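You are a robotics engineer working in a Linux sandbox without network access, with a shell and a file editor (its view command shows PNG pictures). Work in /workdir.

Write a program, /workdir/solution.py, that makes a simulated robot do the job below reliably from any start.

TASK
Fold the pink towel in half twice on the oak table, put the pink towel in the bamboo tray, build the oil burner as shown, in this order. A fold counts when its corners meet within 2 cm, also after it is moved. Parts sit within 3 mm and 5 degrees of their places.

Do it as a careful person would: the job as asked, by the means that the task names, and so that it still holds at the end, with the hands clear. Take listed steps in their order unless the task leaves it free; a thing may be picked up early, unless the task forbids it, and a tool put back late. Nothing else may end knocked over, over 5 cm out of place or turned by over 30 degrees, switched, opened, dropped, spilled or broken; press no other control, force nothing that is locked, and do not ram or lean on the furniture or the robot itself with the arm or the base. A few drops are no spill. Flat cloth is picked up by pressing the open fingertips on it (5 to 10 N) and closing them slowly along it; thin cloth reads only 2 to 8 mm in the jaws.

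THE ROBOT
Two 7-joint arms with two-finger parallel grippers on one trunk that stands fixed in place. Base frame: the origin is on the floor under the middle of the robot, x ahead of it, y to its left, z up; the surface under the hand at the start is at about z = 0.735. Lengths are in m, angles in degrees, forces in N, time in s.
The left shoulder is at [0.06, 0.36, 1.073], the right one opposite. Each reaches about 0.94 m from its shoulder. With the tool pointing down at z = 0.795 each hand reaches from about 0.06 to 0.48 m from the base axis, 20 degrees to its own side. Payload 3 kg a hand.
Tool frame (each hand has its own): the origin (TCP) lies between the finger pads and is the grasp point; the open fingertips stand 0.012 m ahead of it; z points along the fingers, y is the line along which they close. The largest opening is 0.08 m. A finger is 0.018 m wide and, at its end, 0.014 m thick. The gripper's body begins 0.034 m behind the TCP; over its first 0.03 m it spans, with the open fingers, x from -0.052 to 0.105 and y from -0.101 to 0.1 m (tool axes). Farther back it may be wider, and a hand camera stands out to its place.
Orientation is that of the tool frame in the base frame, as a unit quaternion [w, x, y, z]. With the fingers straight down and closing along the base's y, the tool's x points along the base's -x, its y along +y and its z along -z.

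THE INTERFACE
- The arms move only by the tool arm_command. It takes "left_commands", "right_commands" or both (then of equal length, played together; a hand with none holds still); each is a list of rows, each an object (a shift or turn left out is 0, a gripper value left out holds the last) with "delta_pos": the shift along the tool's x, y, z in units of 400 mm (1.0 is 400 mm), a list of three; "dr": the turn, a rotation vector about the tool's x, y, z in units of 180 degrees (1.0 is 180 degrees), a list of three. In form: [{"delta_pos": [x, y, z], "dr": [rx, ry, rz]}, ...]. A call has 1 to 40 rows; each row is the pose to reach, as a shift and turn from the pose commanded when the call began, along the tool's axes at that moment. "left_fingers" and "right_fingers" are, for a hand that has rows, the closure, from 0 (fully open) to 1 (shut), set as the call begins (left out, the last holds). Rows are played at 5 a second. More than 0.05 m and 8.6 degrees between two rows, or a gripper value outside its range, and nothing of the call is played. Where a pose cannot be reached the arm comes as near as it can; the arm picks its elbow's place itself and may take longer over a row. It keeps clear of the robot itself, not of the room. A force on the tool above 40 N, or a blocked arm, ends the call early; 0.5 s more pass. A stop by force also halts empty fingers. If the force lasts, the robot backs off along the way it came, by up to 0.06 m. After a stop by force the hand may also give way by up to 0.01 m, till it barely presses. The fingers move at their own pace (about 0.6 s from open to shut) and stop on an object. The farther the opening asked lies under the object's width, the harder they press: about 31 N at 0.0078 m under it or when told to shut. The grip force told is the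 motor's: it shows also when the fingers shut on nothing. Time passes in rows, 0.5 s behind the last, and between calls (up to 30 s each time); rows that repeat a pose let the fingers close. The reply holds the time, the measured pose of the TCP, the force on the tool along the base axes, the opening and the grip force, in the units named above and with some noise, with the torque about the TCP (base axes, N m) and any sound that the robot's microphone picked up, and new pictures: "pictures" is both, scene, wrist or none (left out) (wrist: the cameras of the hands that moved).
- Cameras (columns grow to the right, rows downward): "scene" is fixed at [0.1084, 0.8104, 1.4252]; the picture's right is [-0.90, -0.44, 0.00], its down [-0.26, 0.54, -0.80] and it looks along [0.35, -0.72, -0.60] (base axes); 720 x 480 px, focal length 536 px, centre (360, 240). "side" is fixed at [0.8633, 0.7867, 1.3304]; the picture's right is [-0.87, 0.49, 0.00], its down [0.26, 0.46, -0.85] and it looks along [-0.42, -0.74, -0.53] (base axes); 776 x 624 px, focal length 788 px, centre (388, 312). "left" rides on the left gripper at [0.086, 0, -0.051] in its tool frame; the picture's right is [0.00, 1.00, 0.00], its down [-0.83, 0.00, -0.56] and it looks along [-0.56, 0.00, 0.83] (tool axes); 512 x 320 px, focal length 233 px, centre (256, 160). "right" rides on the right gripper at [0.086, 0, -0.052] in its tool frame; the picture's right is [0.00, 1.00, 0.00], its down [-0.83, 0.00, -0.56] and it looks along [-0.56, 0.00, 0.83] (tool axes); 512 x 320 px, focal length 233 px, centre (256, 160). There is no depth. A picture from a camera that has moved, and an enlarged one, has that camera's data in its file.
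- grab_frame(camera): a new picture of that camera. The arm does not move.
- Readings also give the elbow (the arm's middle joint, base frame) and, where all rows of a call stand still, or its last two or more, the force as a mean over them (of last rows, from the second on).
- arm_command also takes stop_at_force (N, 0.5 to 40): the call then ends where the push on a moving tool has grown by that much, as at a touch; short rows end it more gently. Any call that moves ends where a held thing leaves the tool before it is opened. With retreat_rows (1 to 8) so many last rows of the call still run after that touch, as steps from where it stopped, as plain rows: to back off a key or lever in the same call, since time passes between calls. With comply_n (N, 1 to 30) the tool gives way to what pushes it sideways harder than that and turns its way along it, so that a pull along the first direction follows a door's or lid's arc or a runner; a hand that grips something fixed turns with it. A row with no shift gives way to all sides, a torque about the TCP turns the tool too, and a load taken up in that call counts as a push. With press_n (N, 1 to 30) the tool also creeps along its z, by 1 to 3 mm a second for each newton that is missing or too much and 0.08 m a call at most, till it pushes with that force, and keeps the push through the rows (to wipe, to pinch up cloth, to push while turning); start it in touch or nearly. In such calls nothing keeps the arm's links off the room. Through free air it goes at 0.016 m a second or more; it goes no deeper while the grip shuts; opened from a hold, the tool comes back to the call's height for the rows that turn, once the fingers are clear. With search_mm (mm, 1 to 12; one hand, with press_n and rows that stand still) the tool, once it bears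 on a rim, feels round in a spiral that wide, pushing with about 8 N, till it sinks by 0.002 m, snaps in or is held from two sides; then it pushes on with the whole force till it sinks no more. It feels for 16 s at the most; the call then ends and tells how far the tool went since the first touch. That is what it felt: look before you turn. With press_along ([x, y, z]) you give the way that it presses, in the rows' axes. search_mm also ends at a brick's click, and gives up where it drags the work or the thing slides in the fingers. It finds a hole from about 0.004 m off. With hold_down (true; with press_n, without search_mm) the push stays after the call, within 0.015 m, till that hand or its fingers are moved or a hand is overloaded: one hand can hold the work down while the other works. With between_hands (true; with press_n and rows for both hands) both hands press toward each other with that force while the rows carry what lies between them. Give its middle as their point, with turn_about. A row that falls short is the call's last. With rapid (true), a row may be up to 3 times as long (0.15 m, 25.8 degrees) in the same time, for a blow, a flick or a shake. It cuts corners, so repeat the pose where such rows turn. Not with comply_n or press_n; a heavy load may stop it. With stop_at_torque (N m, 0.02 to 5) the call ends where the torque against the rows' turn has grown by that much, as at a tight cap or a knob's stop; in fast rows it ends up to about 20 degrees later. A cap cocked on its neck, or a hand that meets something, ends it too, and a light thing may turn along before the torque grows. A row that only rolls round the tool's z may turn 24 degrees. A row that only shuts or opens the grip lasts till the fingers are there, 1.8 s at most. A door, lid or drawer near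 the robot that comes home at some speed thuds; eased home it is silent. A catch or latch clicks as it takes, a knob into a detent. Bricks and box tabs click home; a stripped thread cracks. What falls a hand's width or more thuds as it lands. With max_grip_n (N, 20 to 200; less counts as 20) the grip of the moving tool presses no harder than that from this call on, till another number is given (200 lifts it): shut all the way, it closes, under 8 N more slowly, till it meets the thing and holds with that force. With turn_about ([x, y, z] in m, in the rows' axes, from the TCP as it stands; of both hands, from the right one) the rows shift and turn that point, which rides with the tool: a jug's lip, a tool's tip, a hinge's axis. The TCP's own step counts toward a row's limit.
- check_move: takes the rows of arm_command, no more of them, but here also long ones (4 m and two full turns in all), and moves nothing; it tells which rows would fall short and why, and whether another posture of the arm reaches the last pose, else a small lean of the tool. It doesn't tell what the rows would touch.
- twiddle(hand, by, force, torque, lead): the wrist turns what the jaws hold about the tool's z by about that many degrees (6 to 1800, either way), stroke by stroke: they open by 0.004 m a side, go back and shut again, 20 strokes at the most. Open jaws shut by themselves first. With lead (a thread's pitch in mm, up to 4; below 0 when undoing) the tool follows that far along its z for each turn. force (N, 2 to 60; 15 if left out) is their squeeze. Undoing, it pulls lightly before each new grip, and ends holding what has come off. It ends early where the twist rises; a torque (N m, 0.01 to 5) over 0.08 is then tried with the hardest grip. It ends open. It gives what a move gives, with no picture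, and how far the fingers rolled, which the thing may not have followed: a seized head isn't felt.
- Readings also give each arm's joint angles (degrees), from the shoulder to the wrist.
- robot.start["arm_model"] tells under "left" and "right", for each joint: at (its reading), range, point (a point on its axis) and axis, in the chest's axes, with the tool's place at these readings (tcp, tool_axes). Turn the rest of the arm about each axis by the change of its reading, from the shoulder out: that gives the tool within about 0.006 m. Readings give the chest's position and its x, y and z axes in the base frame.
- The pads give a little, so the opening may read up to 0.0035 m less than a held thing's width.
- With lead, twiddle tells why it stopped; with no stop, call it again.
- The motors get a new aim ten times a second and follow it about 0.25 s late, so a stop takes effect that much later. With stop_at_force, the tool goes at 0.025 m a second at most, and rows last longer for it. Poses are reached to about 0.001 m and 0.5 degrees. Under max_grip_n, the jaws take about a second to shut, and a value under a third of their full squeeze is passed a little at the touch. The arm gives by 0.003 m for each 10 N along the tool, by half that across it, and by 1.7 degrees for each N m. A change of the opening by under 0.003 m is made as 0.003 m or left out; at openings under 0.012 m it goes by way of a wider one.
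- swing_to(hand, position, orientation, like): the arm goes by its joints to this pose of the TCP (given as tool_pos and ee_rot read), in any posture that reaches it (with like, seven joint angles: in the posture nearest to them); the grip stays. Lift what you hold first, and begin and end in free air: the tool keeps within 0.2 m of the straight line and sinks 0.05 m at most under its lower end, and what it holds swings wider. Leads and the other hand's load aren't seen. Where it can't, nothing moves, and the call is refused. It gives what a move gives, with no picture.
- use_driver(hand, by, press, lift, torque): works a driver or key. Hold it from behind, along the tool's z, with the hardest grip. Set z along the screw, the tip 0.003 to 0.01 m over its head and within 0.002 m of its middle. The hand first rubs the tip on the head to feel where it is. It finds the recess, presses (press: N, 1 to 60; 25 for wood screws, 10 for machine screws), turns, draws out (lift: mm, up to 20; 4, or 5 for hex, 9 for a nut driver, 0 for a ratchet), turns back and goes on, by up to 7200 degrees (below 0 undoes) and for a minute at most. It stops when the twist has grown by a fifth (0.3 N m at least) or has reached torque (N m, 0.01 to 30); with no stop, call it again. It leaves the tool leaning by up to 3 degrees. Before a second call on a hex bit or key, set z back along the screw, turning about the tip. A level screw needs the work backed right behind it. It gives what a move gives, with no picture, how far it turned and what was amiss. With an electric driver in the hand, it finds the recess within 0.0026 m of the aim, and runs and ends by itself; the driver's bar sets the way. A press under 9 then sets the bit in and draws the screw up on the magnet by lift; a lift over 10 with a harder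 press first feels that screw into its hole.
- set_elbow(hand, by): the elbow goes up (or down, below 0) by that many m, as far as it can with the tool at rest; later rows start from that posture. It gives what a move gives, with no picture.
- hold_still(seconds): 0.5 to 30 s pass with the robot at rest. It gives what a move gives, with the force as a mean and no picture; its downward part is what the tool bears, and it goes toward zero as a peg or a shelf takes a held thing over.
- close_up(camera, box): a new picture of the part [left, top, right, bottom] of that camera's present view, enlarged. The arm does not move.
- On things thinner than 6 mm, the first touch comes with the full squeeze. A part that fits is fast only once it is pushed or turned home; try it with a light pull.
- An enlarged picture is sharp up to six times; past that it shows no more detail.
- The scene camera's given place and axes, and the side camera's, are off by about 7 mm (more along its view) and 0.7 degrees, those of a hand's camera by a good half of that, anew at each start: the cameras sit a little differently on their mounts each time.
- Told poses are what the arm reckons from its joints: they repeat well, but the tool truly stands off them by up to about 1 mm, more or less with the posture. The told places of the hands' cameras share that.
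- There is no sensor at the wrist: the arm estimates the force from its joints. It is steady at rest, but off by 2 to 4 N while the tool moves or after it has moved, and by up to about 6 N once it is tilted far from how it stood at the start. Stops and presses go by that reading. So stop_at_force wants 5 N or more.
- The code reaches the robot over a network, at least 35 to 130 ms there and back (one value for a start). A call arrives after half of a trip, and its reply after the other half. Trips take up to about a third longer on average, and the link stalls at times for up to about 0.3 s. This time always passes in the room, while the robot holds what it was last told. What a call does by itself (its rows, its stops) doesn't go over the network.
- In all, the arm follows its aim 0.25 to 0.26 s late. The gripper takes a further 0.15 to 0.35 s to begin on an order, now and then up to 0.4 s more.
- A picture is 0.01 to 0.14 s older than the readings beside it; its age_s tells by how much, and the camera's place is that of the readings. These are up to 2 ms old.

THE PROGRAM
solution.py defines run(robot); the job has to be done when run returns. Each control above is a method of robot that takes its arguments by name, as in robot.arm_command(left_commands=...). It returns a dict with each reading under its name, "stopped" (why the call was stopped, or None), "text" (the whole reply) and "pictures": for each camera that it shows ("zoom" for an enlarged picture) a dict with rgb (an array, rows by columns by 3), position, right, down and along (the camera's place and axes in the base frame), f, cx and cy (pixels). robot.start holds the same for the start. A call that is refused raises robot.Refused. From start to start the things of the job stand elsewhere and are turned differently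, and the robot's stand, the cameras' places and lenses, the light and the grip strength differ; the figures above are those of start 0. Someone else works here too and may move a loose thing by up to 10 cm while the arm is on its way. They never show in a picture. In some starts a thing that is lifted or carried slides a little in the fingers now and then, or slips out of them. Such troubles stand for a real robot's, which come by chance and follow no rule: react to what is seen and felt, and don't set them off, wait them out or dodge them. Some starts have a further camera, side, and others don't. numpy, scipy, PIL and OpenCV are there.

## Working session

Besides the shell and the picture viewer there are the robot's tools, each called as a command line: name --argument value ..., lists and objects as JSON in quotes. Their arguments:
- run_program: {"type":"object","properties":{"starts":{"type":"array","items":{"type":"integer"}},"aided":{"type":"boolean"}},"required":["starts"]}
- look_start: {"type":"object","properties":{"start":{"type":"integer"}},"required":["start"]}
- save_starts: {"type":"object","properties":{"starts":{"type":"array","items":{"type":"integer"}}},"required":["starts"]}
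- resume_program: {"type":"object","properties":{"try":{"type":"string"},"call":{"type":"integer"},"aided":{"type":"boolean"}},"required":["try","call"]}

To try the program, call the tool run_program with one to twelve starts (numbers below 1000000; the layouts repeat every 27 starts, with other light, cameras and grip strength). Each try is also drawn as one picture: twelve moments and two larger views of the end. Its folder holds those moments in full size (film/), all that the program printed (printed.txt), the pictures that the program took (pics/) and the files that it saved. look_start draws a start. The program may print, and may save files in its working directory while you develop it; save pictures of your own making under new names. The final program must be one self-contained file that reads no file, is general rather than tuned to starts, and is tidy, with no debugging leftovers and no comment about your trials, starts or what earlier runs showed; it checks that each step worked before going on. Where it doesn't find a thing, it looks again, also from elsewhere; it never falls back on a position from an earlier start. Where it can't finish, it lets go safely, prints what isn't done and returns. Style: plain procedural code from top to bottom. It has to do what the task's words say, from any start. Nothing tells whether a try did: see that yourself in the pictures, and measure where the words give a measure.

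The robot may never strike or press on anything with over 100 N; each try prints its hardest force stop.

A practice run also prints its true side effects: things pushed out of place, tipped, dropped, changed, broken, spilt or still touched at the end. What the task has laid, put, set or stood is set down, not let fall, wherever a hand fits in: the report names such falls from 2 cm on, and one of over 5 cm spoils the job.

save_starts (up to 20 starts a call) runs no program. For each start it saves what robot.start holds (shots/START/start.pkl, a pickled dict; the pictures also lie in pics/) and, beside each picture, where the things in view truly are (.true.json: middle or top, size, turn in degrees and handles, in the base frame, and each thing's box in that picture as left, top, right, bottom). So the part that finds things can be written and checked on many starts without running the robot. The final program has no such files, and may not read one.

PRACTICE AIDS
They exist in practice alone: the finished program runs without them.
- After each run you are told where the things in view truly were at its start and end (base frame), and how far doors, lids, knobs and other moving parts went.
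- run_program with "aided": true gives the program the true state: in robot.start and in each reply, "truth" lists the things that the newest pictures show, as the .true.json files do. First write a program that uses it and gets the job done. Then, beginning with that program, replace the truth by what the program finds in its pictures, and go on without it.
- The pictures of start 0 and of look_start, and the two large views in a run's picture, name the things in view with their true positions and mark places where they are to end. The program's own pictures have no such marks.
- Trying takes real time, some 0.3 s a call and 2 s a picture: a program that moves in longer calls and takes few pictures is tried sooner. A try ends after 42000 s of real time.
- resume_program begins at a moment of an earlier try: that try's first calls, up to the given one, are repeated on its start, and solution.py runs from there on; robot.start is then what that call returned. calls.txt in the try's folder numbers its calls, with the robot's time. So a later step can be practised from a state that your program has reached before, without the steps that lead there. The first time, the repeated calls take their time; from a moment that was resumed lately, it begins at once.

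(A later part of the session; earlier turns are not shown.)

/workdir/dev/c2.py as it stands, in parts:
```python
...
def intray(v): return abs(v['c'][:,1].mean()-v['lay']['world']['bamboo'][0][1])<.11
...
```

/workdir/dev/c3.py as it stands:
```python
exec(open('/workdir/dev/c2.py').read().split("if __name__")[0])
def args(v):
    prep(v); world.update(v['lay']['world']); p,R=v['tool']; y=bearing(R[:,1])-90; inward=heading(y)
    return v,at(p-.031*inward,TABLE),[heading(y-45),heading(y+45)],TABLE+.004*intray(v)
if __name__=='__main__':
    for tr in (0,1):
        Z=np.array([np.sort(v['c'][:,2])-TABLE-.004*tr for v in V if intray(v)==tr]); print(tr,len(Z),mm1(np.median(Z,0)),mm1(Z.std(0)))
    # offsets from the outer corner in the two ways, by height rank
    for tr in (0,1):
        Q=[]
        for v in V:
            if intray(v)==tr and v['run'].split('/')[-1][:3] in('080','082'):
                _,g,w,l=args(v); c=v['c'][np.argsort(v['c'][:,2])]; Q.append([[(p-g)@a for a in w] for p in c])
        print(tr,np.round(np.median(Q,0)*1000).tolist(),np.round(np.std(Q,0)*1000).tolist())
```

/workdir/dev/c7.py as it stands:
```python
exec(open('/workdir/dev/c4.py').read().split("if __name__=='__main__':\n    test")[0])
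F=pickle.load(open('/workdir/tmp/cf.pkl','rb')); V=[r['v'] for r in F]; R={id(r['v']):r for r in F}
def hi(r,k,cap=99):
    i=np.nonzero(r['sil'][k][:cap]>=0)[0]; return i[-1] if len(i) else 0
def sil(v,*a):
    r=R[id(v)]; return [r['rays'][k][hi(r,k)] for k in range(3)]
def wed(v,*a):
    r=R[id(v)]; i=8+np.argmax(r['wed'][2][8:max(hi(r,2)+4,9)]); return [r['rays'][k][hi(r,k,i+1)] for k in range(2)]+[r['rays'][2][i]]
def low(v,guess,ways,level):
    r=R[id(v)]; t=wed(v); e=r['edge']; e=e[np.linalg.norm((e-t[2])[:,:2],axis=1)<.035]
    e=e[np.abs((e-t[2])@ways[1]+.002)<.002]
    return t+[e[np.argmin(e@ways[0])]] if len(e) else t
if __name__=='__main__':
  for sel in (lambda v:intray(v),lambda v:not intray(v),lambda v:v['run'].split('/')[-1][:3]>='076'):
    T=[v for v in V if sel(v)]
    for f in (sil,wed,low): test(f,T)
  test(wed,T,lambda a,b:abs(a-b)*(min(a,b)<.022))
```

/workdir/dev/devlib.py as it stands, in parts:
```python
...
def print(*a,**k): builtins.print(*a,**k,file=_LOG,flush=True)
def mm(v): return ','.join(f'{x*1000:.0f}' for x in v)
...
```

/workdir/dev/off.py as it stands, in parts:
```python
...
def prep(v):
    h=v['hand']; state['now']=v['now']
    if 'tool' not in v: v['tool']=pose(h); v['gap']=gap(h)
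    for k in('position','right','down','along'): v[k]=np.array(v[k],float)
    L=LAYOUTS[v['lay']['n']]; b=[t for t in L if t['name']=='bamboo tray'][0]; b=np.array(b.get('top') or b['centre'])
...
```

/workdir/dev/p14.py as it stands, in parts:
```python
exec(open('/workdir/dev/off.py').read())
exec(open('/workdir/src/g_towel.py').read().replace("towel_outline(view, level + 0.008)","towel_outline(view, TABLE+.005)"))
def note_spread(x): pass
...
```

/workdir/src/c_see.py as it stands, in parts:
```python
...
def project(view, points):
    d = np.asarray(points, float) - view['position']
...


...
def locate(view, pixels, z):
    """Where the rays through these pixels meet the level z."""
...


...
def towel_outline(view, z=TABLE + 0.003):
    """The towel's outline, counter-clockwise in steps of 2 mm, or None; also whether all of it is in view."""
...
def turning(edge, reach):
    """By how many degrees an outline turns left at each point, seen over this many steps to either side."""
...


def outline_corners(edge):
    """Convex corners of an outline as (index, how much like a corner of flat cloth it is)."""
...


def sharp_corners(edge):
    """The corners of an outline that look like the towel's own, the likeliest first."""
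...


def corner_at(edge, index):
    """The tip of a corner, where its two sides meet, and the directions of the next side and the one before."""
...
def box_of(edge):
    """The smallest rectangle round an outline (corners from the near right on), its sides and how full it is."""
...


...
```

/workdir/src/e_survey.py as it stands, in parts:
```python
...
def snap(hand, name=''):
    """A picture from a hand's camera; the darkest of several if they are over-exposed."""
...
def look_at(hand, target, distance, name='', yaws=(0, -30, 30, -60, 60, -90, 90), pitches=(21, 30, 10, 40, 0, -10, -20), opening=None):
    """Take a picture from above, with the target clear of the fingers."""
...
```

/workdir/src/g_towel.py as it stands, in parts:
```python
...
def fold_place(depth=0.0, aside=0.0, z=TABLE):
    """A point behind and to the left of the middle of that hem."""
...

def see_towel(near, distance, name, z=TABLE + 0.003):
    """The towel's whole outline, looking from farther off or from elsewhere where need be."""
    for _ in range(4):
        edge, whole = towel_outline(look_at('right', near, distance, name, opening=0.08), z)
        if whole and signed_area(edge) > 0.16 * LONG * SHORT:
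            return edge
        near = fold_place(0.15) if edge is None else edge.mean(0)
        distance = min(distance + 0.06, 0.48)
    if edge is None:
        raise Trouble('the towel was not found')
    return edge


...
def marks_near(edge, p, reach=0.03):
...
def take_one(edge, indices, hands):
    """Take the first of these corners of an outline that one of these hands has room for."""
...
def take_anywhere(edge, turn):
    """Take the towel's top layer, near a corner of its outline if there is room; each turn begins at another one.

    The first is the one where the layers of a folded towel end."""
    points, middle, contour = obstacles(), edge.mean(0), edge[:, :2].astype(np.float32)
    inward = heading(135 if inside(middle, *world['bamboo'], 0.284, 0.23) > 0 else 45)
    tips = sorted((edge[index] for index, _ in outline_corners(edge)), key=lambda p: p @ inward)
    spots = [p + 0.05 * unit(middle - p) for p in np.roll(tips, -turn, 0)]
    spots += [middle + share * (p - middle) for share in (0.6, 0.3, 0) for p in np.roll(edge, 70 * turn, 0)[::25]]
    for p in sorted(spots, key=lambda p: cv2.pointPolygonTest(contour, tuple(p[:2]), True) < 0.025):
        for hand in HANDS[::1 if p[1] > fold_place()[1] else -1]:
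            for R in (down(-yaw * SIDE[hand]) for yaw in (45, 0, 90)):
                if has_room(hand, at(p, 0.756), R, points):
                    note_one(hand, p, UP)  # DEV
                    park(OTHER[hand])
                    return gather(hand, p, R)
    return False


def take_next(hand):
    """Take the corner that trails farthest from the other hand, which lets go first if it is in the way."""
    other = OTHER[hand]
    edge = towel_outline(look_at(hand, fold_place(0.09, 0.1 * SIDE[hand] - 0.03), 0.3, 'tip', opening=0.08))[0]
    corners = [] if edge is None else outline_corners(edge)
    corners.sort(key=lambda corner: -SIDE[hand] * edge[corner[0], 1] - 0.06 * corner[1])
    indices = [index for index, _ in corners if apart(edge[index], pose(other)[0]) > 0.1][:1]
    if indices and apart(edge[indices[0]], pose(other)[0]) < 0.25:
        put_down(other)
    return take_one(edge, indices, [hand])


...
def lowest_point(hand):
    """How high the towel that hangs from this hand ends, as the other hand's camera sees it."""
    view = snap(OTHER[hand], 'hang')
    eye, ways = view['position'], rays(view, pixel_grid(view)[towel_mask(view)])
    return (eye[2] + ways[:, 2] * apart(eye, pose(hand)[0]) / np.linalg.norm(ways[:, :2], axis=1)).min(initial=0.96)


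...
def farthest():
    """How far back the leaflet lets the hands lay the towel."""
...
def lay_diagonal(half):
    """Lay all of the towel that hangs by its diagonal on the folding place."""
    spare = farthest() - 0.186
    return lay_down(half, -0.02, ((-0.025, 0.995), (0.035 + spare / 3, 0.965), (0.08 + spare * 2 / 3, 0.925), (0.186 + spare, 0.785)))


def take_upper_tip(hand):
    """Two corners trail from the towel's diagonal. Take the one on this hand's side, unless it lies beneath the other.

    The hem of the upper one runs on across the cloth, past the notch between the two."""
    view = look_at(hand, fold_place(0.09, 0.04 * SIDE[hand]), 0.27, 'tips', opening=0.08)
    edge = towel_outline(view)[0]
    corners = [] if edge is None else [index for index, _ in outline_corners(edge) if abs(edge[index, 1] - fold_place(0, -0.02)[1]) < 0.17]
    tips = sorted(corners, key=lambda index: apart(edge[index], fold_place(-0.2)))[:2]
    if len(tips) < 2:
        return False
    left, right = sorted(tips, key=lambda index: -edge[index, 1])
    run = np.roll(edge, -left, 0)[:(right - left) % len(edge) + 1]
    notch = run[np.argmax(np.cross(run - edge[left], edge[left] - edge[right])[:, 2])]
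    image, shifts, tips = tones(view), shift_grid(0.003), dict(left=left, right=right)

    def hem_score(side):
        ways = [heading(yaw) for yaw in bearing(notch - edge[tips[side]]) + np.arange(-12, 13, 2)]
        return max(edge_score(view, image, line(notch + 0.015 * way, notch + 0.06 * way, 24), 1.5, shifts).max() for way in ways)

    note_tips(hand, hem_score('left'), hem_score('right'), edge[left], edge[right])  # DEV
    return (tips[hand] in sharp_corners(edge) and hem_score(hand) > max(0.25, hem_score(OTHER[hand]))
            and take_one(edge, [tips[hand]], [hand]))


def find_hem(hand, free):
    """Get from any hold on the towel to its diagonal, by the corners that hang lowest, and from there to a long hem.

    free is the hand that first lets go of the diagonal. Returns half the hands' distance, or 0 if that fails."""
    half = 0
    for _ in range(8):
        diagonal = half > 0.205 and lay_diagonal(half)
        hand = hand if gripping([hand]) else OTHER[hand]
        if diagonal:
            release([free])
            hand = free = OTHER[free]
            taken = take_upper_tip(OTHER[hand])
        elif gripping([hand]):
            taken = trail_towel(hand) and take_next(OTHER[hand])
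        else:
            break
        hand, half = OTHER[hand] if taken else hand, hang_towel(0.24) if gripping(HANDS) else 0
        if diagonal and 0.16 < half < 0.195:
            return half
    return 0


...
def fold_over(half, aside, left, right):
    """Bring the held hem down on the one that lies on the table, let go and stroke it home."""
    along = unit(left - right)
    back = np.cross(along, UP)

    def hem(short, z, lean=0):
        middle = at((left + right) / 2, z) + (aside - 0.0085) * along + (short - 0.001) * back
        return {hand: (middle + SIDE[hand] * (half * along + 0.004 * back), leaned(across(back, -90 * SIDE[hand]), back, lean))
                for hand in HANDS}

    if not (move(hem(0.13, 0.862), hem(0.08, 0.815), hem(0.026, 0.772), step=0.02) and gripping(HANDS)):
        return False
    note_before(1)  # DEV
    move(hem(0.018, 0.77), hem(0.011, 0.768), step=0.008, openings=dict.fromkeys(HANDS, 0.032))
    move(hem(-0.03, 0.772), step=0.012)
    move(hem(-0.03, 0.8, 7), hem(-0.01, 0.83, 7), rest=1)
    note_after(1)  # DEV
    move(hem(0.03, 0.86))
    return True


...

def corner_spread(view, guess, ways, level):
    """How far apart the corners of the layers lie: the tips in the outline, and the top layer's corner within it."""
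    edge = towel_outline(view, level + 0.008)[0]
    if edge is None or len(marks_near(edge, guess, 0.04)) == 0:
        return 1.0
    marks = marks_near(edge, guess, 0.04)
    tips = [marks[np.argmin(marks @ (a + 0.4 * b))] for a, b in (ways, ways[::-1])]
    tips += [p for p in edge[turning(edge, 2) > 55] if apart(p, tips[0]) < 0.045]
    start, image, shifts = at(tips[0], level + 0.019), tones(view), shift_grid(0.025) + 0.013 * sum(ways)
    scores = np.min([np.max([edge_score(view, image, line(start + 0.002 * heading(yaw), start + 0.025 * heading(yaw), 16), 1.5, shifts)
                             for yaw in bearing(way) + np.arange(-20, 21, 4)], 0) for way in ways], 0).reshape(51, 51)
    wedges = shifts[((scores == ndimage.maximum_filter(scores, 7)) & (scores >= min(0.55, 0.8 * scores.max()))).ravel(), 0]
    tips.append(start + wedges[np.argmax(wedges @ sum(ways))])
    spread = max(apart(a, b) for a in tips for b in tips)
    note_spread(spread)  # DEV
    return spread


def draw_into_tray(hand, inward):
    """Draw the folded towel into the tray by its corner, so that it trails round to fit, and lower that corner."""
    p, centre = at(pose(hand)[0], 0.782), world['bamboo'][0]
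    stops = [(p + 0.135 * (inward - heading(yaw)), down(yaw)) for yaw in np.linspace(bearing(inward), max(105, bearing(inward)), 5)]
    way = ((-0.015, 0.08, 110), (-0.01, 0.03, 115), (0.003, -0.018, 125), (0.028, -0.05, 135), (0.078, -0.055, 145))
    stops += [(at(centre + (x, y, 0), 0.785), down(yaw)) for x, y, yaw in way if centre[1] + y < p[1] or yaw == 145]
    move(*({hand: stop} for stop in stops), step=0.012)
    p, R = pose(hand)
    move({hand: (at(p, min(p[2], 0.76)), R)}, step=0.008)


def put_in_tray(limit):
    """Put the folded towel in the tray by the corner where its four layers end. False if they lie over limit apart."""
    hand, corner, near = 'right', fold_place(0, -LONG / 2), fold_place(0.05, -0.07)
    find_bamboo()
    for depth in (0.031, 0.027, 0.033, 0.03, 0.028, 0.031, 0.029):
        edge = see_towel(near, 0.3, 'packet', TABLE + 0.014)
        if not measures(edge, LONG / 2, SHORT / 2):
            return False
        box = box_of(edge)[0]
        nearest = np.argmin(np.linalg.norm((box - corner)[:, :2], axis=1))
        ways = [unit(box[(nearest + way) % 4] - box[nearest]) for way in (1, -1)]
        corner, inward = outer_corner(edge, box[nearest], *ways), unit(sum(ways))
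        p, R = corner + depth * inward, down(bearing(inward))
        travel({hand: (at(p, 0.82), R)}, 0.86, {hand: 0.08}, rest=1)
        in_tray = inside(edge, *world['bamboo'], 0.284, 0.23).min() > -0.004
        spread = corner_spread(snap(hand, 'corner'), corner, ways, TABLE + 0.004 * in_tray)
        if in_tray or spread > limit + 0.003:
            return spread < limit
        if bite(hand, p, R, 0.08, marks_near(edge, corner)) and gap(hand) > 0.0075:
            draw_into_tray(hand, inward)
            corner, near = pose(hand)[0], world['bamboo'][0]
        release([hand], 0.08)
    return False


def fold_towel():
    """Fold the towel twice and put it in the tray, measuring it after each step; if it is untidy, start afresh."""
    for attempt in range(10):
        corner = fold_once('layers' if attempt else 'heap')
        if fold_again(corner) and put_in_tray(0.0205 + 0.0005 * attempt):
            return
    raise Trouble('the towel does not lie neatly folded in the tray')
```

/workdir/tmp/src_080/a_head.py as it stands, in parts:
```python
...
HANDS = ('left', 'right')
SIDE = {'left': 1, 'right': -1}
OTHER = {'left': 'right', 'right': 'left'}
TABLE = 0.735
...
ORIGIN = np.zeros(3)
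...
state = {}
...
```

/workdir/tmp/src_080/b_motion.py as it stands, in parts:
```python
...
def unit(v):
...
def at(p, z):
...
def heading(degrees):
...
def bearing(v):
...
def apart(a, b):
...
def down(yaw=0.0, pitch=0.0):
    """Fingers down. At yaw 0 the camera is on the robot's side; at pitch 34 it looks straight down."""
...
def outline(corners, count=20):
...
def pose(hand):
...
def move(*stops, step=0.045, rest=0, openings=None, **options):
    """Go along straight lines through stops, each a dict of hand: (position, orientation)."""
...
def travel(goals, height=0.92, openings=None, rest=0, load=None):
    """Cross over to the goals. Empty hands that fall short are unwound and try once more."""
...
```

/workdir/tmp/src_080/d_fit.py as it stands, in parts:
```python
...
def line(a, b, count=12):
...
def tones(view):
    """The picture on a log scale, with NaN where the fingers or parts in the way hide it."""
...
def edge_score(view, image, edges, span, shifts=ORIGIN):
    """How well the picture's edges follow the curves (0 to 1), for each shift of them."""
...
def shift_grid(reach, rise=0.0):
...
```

View /workdir/tmp/a.png

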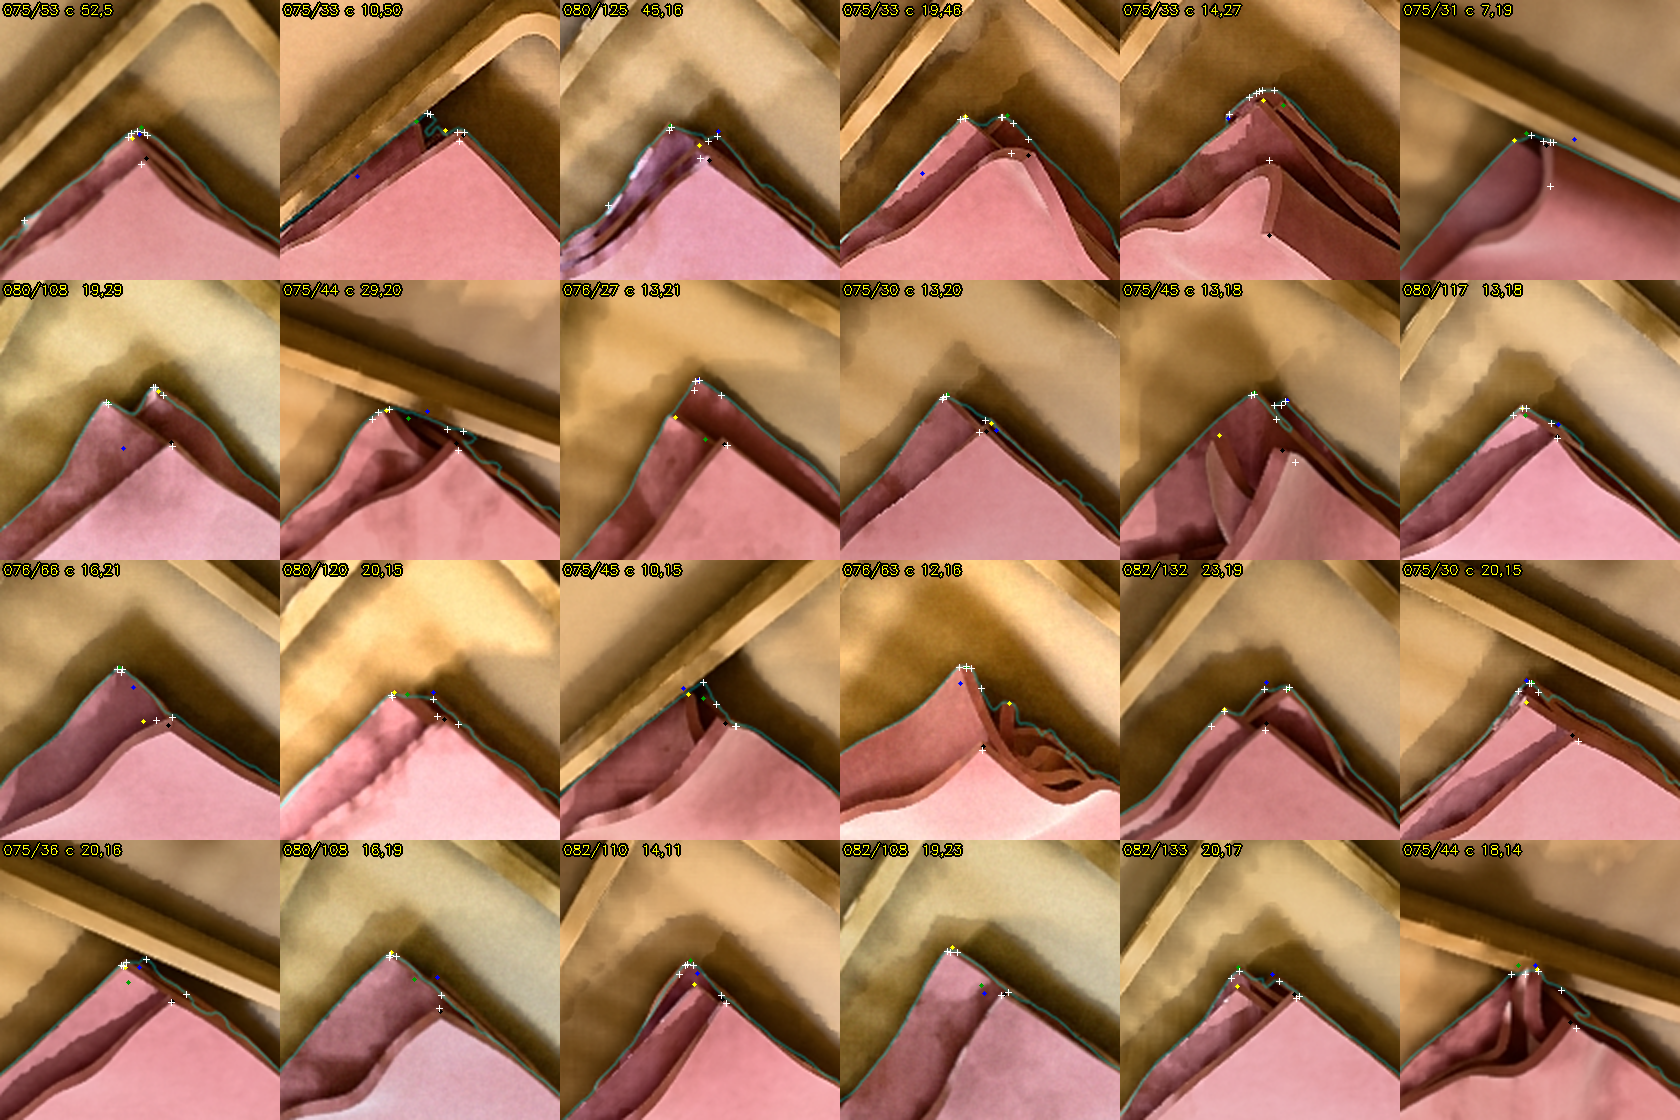

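```bash
cd /workdir; cp -r src tmp/src_082; python3 - <<'E'
p='src/g_towel.py'; s=open(p).read()
def rep(a,b):
    global s
    assert s.count(a)==1,(s.count(a),a); s=s.replace(a,b)
# see_towel also gives the picture
rep('''    """The towel's whole outline, looking from farther off or from elsewhere where need be."""
    for _ in range(4):
        edge, whole = towel_outline(look_at('right', near, distance, name, opening=0.08), z)
''','''    """The towel's whole outline, looking from farther off or from elsewhere where need be. The picture is kept."""
    for _ in range(4):
        state['overview'] = look_at('right', near, distance, name, opening=0.08)
        edge, whole = towel_outline(state['overview'], z)
''')
a=s.index('def corner_spread'); b=s.index('def draw_into_tray')
s=s[:a]+s[b:]
rep('''        spread = corner_spread(snap(hand, 'corner'), corner, ways, TABLE + 0.004 * in_tray)
        if in_tray or spread > limit + 0.003:''','''        spread = corner_spread(snap(hand, 'corner'), state['overview'], corner, ways, TABLE + 0.004 * in_tray)
        if in_tray or spread > limit + 0.0025:''')
rep("put_in_tray(0.0205 + 0.0005 * attempt)","put_in_tray(0.019 + 0.0005 * attempt)")
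rep("((-0.025, 0.995), (0.035 + spare / 3, 0.965), (0.08 + spare * 2 / 3, 0.925), (0.186 + spare, 0.785)))",
    "way)")
rep("    spare = farthest() - 0.186\n","    spare = farthest() - 0.186\n    way = ((-0.03, 0.985), (0, 0.972), (0.05 + 0.7 * spare, 0.957), (0.09 + 0.8 * spare, 0.922), (0.186 + spare, 0.785))\n")
rep('''    The hem of the upper one runs on across the cloth, past the notch between the two."""''',
    '''    The hem of the upper one runs on across the cloth, past the notch between the two.
    Returns whether it was taken, and on which side the upper one lies."""''')
rep('''    if len(tips) < 2:
        return False
''','''    if len(tips) < 2:
        return False, OTHER[hand]
''')
rep('''    return (tips[hand] in sharp_corners(edge) and hem_score(hand) > max(0.25, hem_score(OTHER[hand]))
            and take_one(edge, [tips[hand]], [hand]))''','''    upper = max(HANDS, key=hem_score)
    clear = upper == hand and hem_score(hand) > 0.25 and tips[hand] in sharp_corners(edge)
    return clear and take_one(edge, [tips[hand]], [hand]), upper''')
rep('''            hand = free = OTHER[free]
            taken = take_upper_tip(OTHER[hand])''','''            hand = OTHER[free]
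            taken, free = take_upper_tip(free)''')
rep('''    view = snap(OTHER[hand], 'hang')
''','''    other = OTHER[hand]
    stand = np.array([0.52, fold_place()[1] - 0.03 + 0.38 * SIDE[other], 1.0])
    travel({other: (stand, down(bearing(pose(hand)[0] - stand), -20))}, 1.0, rest=1)
    view = snap(other, 'hang')
''')
rep("    move(hem(-0.03, 0.772), step=0.012)\n","    move(hem(-0.012, 0.77), hem(-0.03, 0.78), step=0.012)\n")
rep('''    tips = sorted((edge[index] for index, _ in outline_corners(edge)), key=lambda p: p @ inward)
    spots = [p + 0.05 * unit(middle - p) for p in np.roll(tips, -turn, 0)]
''','''    corners = sorted((corner_at(edge, index) for index, _ in outline_corners(edge)), key=lambda corner: corner[0] @ inward)
    spots = list(np.roll([tip + 0.042 * unit(ahead + behind) for tip, ahead, behind in corners], -(turn // 2), 0))
''')
rep("each turn begins at another one.","later turns begin at other ones.")
open(p,'w').write(s)
open('src/d_fit.py','a').write('''# ---------------------------------------------------------------- measuring the fold

def wedge_scores(view, p, ways, shifts, span):
    """How well the picture shows a corner with sides that run these two ways, for each shift from p."""
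    image = tones(view)
    return np.min([np.max([edge_score(view, image, line(p + 0.002 * heading(yaw), p + 0.025 * heading(yaw), 16), span, shifts)
                           for yaw in bearing(way) + np.arange(-20, 21, 4)], 0) for way in ways], 0)


def sight_line(view, p, heights, other, edge):
    """The points at these heights that one view shows at p, and the other one within the towel's outline."""
    points = np.array([locate(view, project(view, p), z) for z in heights])
    contour = project(other, edge).astype(np.float32)
    within = np.array([cv2.pointPolygonTest(contour, tuple(pixel), True) for pixel in project(other, points)])
    return points[within >= min(0, within.max())]


def top_corner(view, start, ways):
    """The top layer's corner: the innermost of the corners that show near start."""
    shifts = shift_grid(0.025) + 0.013 * sum(ways)
    scores = wedge_scores(view, start, ways, shifts, 1.5).reshape(51, 51)
    peaks = shifts[((scores == ndimage.maximum_filter(scores, 7)) & (scores >= min(0.55, 0.8 * scores.max()))).ravel(), 0]
    return start + max(peaks, key=lambda shift: shift @ sum(ways), default=ORIGIN)


def corner_spread(close, above, guess, ways, level):
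    """How far apart the corners of the layers lie, from a close, slanted picture and one from above."""
    views, inward = (close, above), sum(ways)
    edges = [towel_outline(view, level + z)[0] for view, z in zip(views, (0.008, 0.014))]
    marks = [[] if edge is None else marks_near(edge, guess, 0.045) for edge in edges]
    if not all(map(len, marks)):
        return 1.0
    tips = [[near[np.argmin(near @ (a + 0.4 * b))] for a, b in (ways, ways[::-1])] for near in marks]
    first, turns = tips[0][0], turning(edges[0], 3)
    tips[0] += [p for p in edges[0][(turns > 40) & (turns == ndimage.maximum_filter1d(turns, 5, mode='wrap'))]
                if apart(p, first) < 0.06 and (p - first) @ (ways[0] - ways[1]) > 0]
    heights = level + np.arange(0.003, 0.045, 0.001)
    ray = sight_line(close, top_corner(close, at(first, level + 0.019), ways), heights[7:], above, edges[1])
    corners = [ray[np.argmax(wedge_scores(above, ray[0], ways, (ray - ray[0])[:, None], 1.0))]]
    for k, highest in enumerate((level + 0.01, max(corners[0][2], level + 0.02))):
        corners += [min(sight_line(views[k], p, heights[heights <= highest], views[1 - k], edges[1 - k]), key=lambda q: q @ inward)
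                    for p in tips[k]]
    spread = max(apart(a, b) for a in corners for b in corners)
    note_spread(spread)  # DEV
    return spread


''')
E
tail -75 src/d_fit.py | head -22
cat > dev/c10.py <<'E'
exec(open('/workdir/dev/c3.py').read().split("if __name__=='__main__':\n    for tr")[0])
exec(open('/workdir/src/g_towel.py').read())
def note_spread(x): pass
o={0:[],1:[]}
for v in V:
    if v['run'].split('/')[-1][:3]>='076':
        ov=prep(v['pk']); _,g,w,l=args(v); o[int(intray(v))].append((corner_spread(v,ov,g,w,l),spread(v['c'])))
for k in o: print(k,' '.join(f'{a*1e3:.1f}/{b*1e3:.0f}' for a,b in sorted(o[k])))
E
python3 dev/c10.py
```

```text
def find_shape(views, weights, z, shape, yaws=(0,), margin=0.0):
    """The place, yaw and score of the best match of a level outline, with its middle this far from the table's edges."""
    score, yaw = match(from_above(views, weights, z), shape, yaws)
    grid = table_map(z)
    if 'front' in world:
        score[~on_table(grid, margin)] = -1
    best = np.unravel_index(np.argmax(score), score.shape)
    return grid[best], yaw[best], score[best]


def table_edges(yaw):
    """The table's front edge and the near halves of its sides, round the middle of the front edge."""
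    a, b, c, d = np.array([(0.4, 0.61, 0), (-0.01, 0.61, 0), (-0.01, -0.61, 0), (0.4, -0.61, 0)])
    return joined(line(a, b, 40), line(b, c, 80), line(c, d, 40))


def leaflet_edge(yaw):
    return line(0.21 * heading(yaw + 90), -0.21 * heading(yaw + 90), 60)


def tray_edges(yaw):
0 9.2/11 9.2/11 10.3/12 10.6/11 11.0/11 11.5/12 11.8/15 11.8/10 12.9/15 13.4/14 13.7/18 14.2/18 14.5/17 15.2/13 15.6/13 15.8/14 16.3/15 16.6/12 16.8/15 17.5/16 17.7/16 18.0/15 18.3/18 18.4/14 18.4/18 18.6/15 19.0/16 19.0/17 19.1/16 19.2/19 19.3/22 19.3/20 19.3/19 19.4/17 19.5/20 19.6/15 19.6/31 19.7/19 19.7/19 20.3/20 20.8/18 21.0/21 21.9/13 22.0/19 22.4/18 22.5/18 23.1/20 23.7/25 24.1/17 24.2/22 25.6/27 27.2/25 28.6/26 29.5/30 29.8/22 30.7/50 32.5/31 33.7/33 41.7/22
1 11.7/16 13.2/16 13.8/18 13.9/13 13.9/21 14.5/14 15.1/11 15.2/21 15.3/17 15.4/15 15.9/13 16.0/13 16.1/16 16.1/14 16.2/19 17.1/20 17.7/15 18.7/16 18.9/18 19.2/19 19.2/18 19.3/17 19.4/20 19.5/18 19.5/23 19.6/19 19.6/15 19.8/20 20.0/29 20.1/18 20.3/17 21.1/18 21.7/21 21.8/20 21.8/17 23.1/25 23.1/19 26.2/21 27.0/24 27.4/29 28.4/22
```

```bash
cd /workdir; python3 - <<'E'
import re,glob,numpy as np
rows=[]
for f in sorted(glob.glob('runs/076_*/log.txt')+glob.glob('runs/08*_*/log.txt')):
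    cur=None
    for l in open(f):
        m=re.search(r'STRIP L (-?\d+),(-?\d+) R (-?\d+),(-?\d+)',l)
        if m: cur=dict(f=f[5:8]+'/'+f.split('start')[1][:-8],s=list(map(int,m.groups()))); rows.append(cur)
        m=re.search(r'(PACKET|TRAY) spread (\d+) z\d+: (.*) \|',l)
        if m and cur and (m[1]=='TRAY' or 'PACKET' not in cur): cur[m[1]]=[int(m[2])]+list(map(int,re.findall(r'-?\d+',m[3])))
for r in sorted((r for r in rows if 'PACKET' in r),key=lambda r:r['s'][1]):
    f=lambda P:f"{P[0]:3d} | 21 {P[2]:4d} 34 {P[4]-P[6]:4d} 41 {P[6]:4d} x3 {P[3]:3d} x4 {P[5]:3d}" if P else ''
    print(f"{r['f']:8s} L{r['s'][0]:4d}{r['s'][1]:4d} R{r['s'][2]:4d}{r['s'][3]:4d} P",f(r['PACKET']),' T',f(r.get('TRAY')))
E
```

```text
076/76   L   2 -30 R   1 -16 P  18 | 21  -17 34    5 41   -6 x3  10 x4   9  T  24 | 21  -13 34    1 41   10 x3  -6 x4  -5
082/113  L  24 -30 R   1  -6 P  14 | 21   -5 34   -6 41    2 x3  14 x4   6  T  14 | 21   -2 34  -14 41    7 x3  -5 x4  -3
080/108  L   5 -22 R   6  -8 P  14 | 21   -9 34   -1 41   -9 x3  10 x4   5  T  25 | 21  -15 34    2 41  -21 x3  14 x4  14
076/63   L   2 -20 R  20 -12 P  25 | 21  -12 34   -3 41   -2 x3   7 x4  -3  T 
076/50   L   1 -19 R   4  -8 P  20 | 21   -8 34  -15 41    0 x3  13 x4  10  T  18 | 21   -6 34  -18 41    7 x3  -2 x4  -2
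076/68   L   0 -19 R   5 -13 P  27 | 21   -1 34  -24 41   24 x3  14 x4  11  T 
080/127  L   3 -19 R   3  -7 P  22 | 21   -5 34   -8 41  -10 x3  13 x4   6  T 
082/108  L   5 -19 R   0  -6 P  19 | 21   -6 34  -16 41    8 x3  13 x4  12  T 
076/95   L   2 -18 R  -3 -12 P  26 | 21  -14 34    0 41   -5 x3 -20 x4 -22  T 
080/133  L  -6 -18 R   1  -9 P  11 | 21   -9 34   -6 41   -3 x3   7 x4  10  T  14 | 21  -10 34  -14 41    3 x3  -2 x4   1
082/110  L  -1 -18 R -12   0 P  11 | 21   -1 34   -9 41    8 x3  -2 x4  -7  T  11 | 21   -6 34   -8 41    5 x3  -3 x4  -6
080/120  L  -1 -17 R  11  -8 P  16 | 21   -7 34  -11 41   -2 x3   9 x4   5  T  15 | 21   -7 34  -13 41    1 x3   4 x4  -3
080/125  L   1 -17 R   1  -7 P  12 | 21   -9 34   -1 41   -7 x3   8 x4  10  T  16 | 21  -15 34   -3 41   -5 x3   1 x4   0
082/108  L  -1 -17 R  -2  -5 P  22 | 21   -4 34  -13 41   -8 x3   5 x4   2  T  23 | 21   -5 34  -18 41   -2 x3 -11 x4 -12
082/133  L   2 -17 R   7 -11 P  17 | 21  -15 34   -7 41   -5 x3  12 x4   3  T  17 | 21  -11 34  -12 41    2 x3   5 x4  -7
076/66   L   3 -16 R   0  -3 P  30 | 21   -3 34  -11 41   27 x3   7 x4   3  T 
076/68   L   5 -16 R   4  -3 P  19 | 21   -3 34   -8 41    2 x3  18 x4   7  T  20 | 21    3 34  -15 41    3 x3  10 x4   4
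076/79   L   1 -16 R   4  -4 P  22 | 21   -4 34  -15 41   -1 x3  14 x4   5  T 
076/27   L  -4 -15 R -20  -4 P  20 | 21   -6 34  -11 41   -5 x3  -6 x4  -7  T  21 | 21  -17 34  -15 41   -3 x3   1 x4  -9
076/76   L  -3 -15 R   1  -9 P  31 | 21   -6 34   -8 41   24 x3   4 x4   8  T 
080/109  L   5 -15 R   1  -6 P  18 | 21   -5 34  -10 41    1 x3  16 x4   5  T  13 | 21   -4 34  -13 41    7 x3  -4 x4  -2
080/120  L  -3 -15 R   1  -6 P  13 | 21   -4 34  -13 41    8 x3   6 x4   6  T  19 | 21  -11 34  -19 41    3 x3  -3 x4  -4
080/120  L  10 -15 R   1  -2 P  22 | 21   -1 34  -13 41    5 x3  21 x4   2  T 
082/118  L   0 -15 R  -1  -6 P 191 | 21    3 34 -187 41  189 x3  12 x4 -27  T 
080/108  L  -1 -14 R   7  -3 P  18 | 21   -5 34  -11 41   -6 x3   7 x4   5  T  19 | 21   -6 34  -16 41   -3 x3  -3 x4  -3
080/130  L   4 -14 R   3  -2 P  18 | 21   -1 34  -15 41   12 x3  18 x4   6  T  16 | 21   -3 34  -14 41   12 x3  10 x4   2
082/115  L   0 -14 R   6  -4 P  19 | 21   -6 34  -12 41   -6 x3   6 x4   4  T  20 | 21   -9 34  -15 41   -2 x3 -10 x4 -10
082/118  L   4 -14 R  -1  -2 P  16 | 21   -1 34  -13 41    1 x3  11 x4   3  T  18 | 21   -5 34  -17 41    7 x3   1 x4  -4
082/123  L   0 -14 R   2  -5 P  15 | 21   -5 34  -11 41   -2 x3   8 x4   5  T  13 | 21   -7 34  -13 41    5 x3  -9 x4  -8
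082/127  L   1 -14 R   3  -3 P  19 | 21   -5 34  -14 41   -2 x3  10 x4   4  T  15 | 21   -4 34  -15 41    2 x3   1 x4   2
076/48   L  -3 -13 R -16   0 P  14 | 21    0 34  -14 41    8 x3  -4 x4  -2  T  17 | 21   -9 34  -17 41    4 x3  -1 x4  -5
080/117  L  -5 -13 R   0  -7 P  17 | 21   -6 34   -6 41   -9 x3   7 x4   6  T  18 | 21  -13 34  -12 41   -6 x3  -4 x4  -5
082/128  L   3 -13 R  -2  -3 P  20 | 21   -4 34  -14 41   -5 x3   6 x4  -1  T  29 | 21   -7 34  -17 41   -9 x3  12 x4  -3
076/34   L   7 -12 R -33  -5 P  13 | 21   -3 34  -10 41    3 x3  10 x4   2  T  20 | 21   -3 34  -18 41   10 x3   3 x4  -6
080/108  L   1 -12 R   5  -4 P  15 | 21   -4 34   -8 41   -1 x3  12 x4   8  T  29 | 21   -6 34  -16 41    1 x3 -15 x4 -23
080/114  L   1 -12 R  -1  -7 P  15 | 21   -7 34   -9 41   -5 x3   5 x4   3  T  17 | 21   -9 34  -15 41   -1 x3  -6 x4  -5
080/122  L   2 -12 R   1  -9 P  18 | 21   -6 34  -18 41    6 x3   7 x4   4  T 
080/111  L  14 -11 R  -1  -6 P  18 | 21   -5 34  -14 41    1 x3  13 x4   1  T  18 | 21   -7 34  -11 41   -2 x3  10 x4  -4
082/108  L   2 -11 R  -2  -6 P  25 | 21   -5 34  -14 41   -9 x3   9 x4   2  T  25 | 21   -5 34  -12 41  -12 x3   8 x4  -2
076/60   L   1 -10 R   0  -8 P  15 | 21   -7 34  -10 41    1 x3  13 x4  10  T  13 | 21   -5 34  -11 41    7 x3   5 x4   3
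076/95   L -17 -10 R   9  -7 P  33 | 21   -5 34  -22 41   16 x3   2 x4 -16  T 
082/113  L   6 -10 R  -1  -2 P  17 | 21   -2 34  -11 41    0 x3  11 x4   2  T  15 | 21   -1 34  -15 41    4 x3   0 x4  -2
076/63   L   3  -9 R   1  -4 P  15 | 21   -3 34  -10 41   -1 x3  10 x4   2  T  16 | 21   10 34   -9 41    3 x3 -12 x4  -9
082/113  L   2  -9 R   0  -7 P  11 | 21   -7 34  -11 41    4 x3   4 x4   2  T  19 | 21  -13 34  -19 41    5 x3   4 x4   0
082/120  L   3  -9 R   0  -4 P  10 | 21   -4 34  -10 41    4 x3   4 x4   1  T 
082/122  L  -3  -9 R   1  -4 P  13 | 21   -2 34  -13 41    2 x3  -2 x4  -1  T  18 | 21   -2 34  -18 41    2 x3  -1 x4  -2
076/60   L   4  -8 R  -4  -5 P  50 | 21   -3 34  -47 41   43 x3  10 x4  14  T 
082/120  L   4  -8 R  -1   2 P  20 | 21    1 34  -19 41   11 x3   8 x4  13  T  17 | 21   -3 34  -17 41    8 x3   0 x4  -1
082/122  L   6  -8 R  -1  -1 P  21 | 21    0 34  -16 41   17 x3  10 x4  12  T 
082/127  L   3  -8 R  -1   0 P  17 | 21    3 34  -15 41    3 x3   7 x4   1  T  20 | 21   -7 34  -19 41   -1 x3  -1 x4  -4
082/132  L   2  -8 R  -4  -2 P  12 | 21   -1 34  -10 41    9 x3   7 x4   0  T  19 | 21    2 34  -10 41    2 x3  10 x4   3
080/108  L   2  -7 R  -5  -3 P  16 | 21   -2 34  -13 41    9 x3   9 x4  -1  T  18 | 21   -8 34  -18 41    6 x3   2 x4   1
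082/110  L   3  -7 R  -4   3 P  16 | 21    2 34  -14 41    5 x3   8 x4   1  T  21 | 21   -4 34  -21 41   10 x3  -1 x4  -3
082/133  L  -7  -6 R  -4  -1 P  11 | 21   -1 34  -10 41    4 x3  -1 x4   4  T  16 | 21   -4 34  -15 41    9 x3  -9 x4  -5
076/66   L   6  -3 R   9  15 P  31 | 21   15 34  -18 41    2 x3   9 x4   3  T  21 | 21    8 34  -14 41    5 x3  -6 x4 -10
082/120  L   2  -2 R   0   1 P  15 | 21    0 34  -14 41    5 x3   3 x4  -2  T  22 | 21    1 34  -19 41    9 x3   4 x4  -7
```

```bash
cd /workdir; cat > dev/c11.py <<'E'
exec(open('/workdir/dev/c7.py').read().split("if __name__=='__main__':\n  for sel")[0])
exec(open('/workdir/src/g_towel.py').read())
def note_spread(x): pass
o=[]
for v in V:
    if intray(v):
        ov=prep(v['pk']); a=args(v); _,g,w,l=a; est=corner_spread(v,ov,g,w,l); t=low(*a); c=v['c'][np.argsort(v['c'][:,2])]; b=box_of(R[id(v)]['oe'])
        if est<.0215: o.append((est,f"{tag(v)[:8]:9s} {est*1e3:.1f}/{spread(c)*1e3:.0f} low {mm([(t[-1]-t[2])@w[0]])} true {mm([(c[0]-c[3])@w[0]])} box {mm(b[1])} {b[2]:.2f}"+' ***'*bool(spread(c)>.0203)))
for _,s in sorted(o): print(s)
E
python3 dev/c11.py | column -c 150
```

```text
bash: column: command not found
Exception ignored on flushing sys.stdout:
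BrokenPipeError: [Errno 32] Broken pipe
```

```bash
cd /workdir; python3 dev/c11.py | paste - -
```

```text
075/31 c  7.5/19 low 3 true -3 box 202,160 0.91	075/45 c  9.3/15 low 9 true 14 box 209,159 0.93
075/53 c  10.3/10 low 3 true 9 box 198,158 0.94	075/33 c  11.3/50 low 11 true 50 box 204,156 0.92 ***
076/63 c  11.7/16 low 2 true 9 box 196,157 0.94	075/30 c  12.7/20 low 4 true 5 box 205,160 0.94
075/45 c  12.9/18 low 2 true 2 box 208,158 0.88	075/53 c  13.0/10 low 7 true 3 box 198,159 0.94
082/133   13.2/16 low 2 true 6 box 207,156 0.92	075/33 c  13.7/11 low 5 true 4 box 207,154 0.94
080/117   13.8/18 low 7 true 4 box 208,160 0.92	076/60 c  13.9/13 low -0 true -2 box 201,158 0.93
076/27 c  13.9/21 low -4 true -2 box 208,157 0.91 ***	075/33 c  14.1/27 low 0 true 14 box 204,146 0.91 ***
080/133   14.5/14 low 3 true -0 box 205,155 0.93	074/29 c  14.7/14 low -2 true -1 box 206,158 0.92
082/110   15.1/11 low 6 true 7 box 200,162 0.92	075/47 c  15.1/16 low 3 true 3 box 200,160 0.93
076/66 c  15.2/21 low 6 true 11 box 207,163 0.94 ***	080/114   15.3/17 low 4 true 5 box 210,158 0.92
082/127   15.4/15 low -2 true -2 box 208,156 0.93	075/31 c  15.7/17 low 10 true 4 box 202,161 0.91
082/123   15.9/13 low 2 true 9 box 205,161 0.92	080/109   16.0/13 low 3 true 3 box 204,157 0.93
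080/125   16.1/16 low 6 true -0 box 203,159 0.93	082/113   16.1/14 low -0 true 4 box 209,158 0.90
080/108   16.2/19 low 6 true 2 box 207,158 0.94	075/47 c  16.3/15 low 2 true 1 box 203,159 0.92
075/36 c  16.6/17 low 3 true 4 box 208,159 0.93	075/33 c  16.9/16 low 5 true 9 box 206,158 0.93
082/115   17.1/20 low 7 true 9 box 212,158 0.93	082/113   17.7/15 low 0 true 2 box 208,156 0.93
075/30 c  17.9/15 low 0 true 1 box 200,159 0.92	075/44 c  18.4/14 low 10 true 10 box 203,159 0.91
075/45 c  18.5/16 low 4 true 6 box 207,159 0.92	074/64 c  18.6/17 low 0 true 2 box 209,159 0.90
080/130   18.7/16 low -1 true -2 box 201,159 0.93	075/30 c  18.8/15 low 2 true 2 box 200,158 0.93
076/50 c  18.9/18 low 1 true 3 box 209,158 0.91	074/40 c  18.9/20 low 7 true -2 box 203,161 0.93
075/33 c  19.1/46 low 13 true 46 box 207,151 0.90 ***	080/120   19.2/19 low 1 true 4 box 207,160 0.92
074/40 c  19.2/20 low 0 true 6 box 208,158 0.92 ***	080/108   19.2/18 low -1 true -0 box 210,155 0.92
082/120   19.3/17 low 3 true 2 box 204,163 0.91	082/127   19.4/20 low 4 true 4 box 210,159 0.92
082/118   19.5/18 low 4 true 5 box 207,160 0.93	082/108   19.5/23 low 4 true 11 box 212,157 0.90 ***
074/32 c  19.5/18 low 0 true 1 box 208,161 0.92	082/113   19.6/19 low 1 true 1 box 208,156 0.92
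080/120   19.6/15 low 7 true 3 box 206,159 0.94	076/68 c  19.8/20 low -3 true -3 box 207,158 0.94
075/36 c  19.9/16 low 3 true 6 box 205,158 0.95	075/30 c  19.9/15 low 3 true 5 box 201,156 0.95
075/39 c  19.9/18 low 5 true 2 box 206,157 0.94	080/108   20.0/29 low -1 true 23 box 205,155 0.92 ***
080/111   20.1/18 low 20 true 4 box 208,157 0.93	082/133   20.3/17 low 12 true 7 box 206,157 0.95
075/39 c  20.9/20 low -1 true -1 box 208,155 0.93	075/33 c  21.0/19 low 12 true 15 box 208,158 0.94
082/122   21.1/18 low 4 true 2 box 210,155 0.92	075/44 c  21.3/19 low 4 true 4 box 211,156 0.94
075/53 c  21.3/24 low 7 true 3 box 212,156 0.93 ***	074/45 c  21.4/19 low 7 true 4 box 208,159 0.92
```

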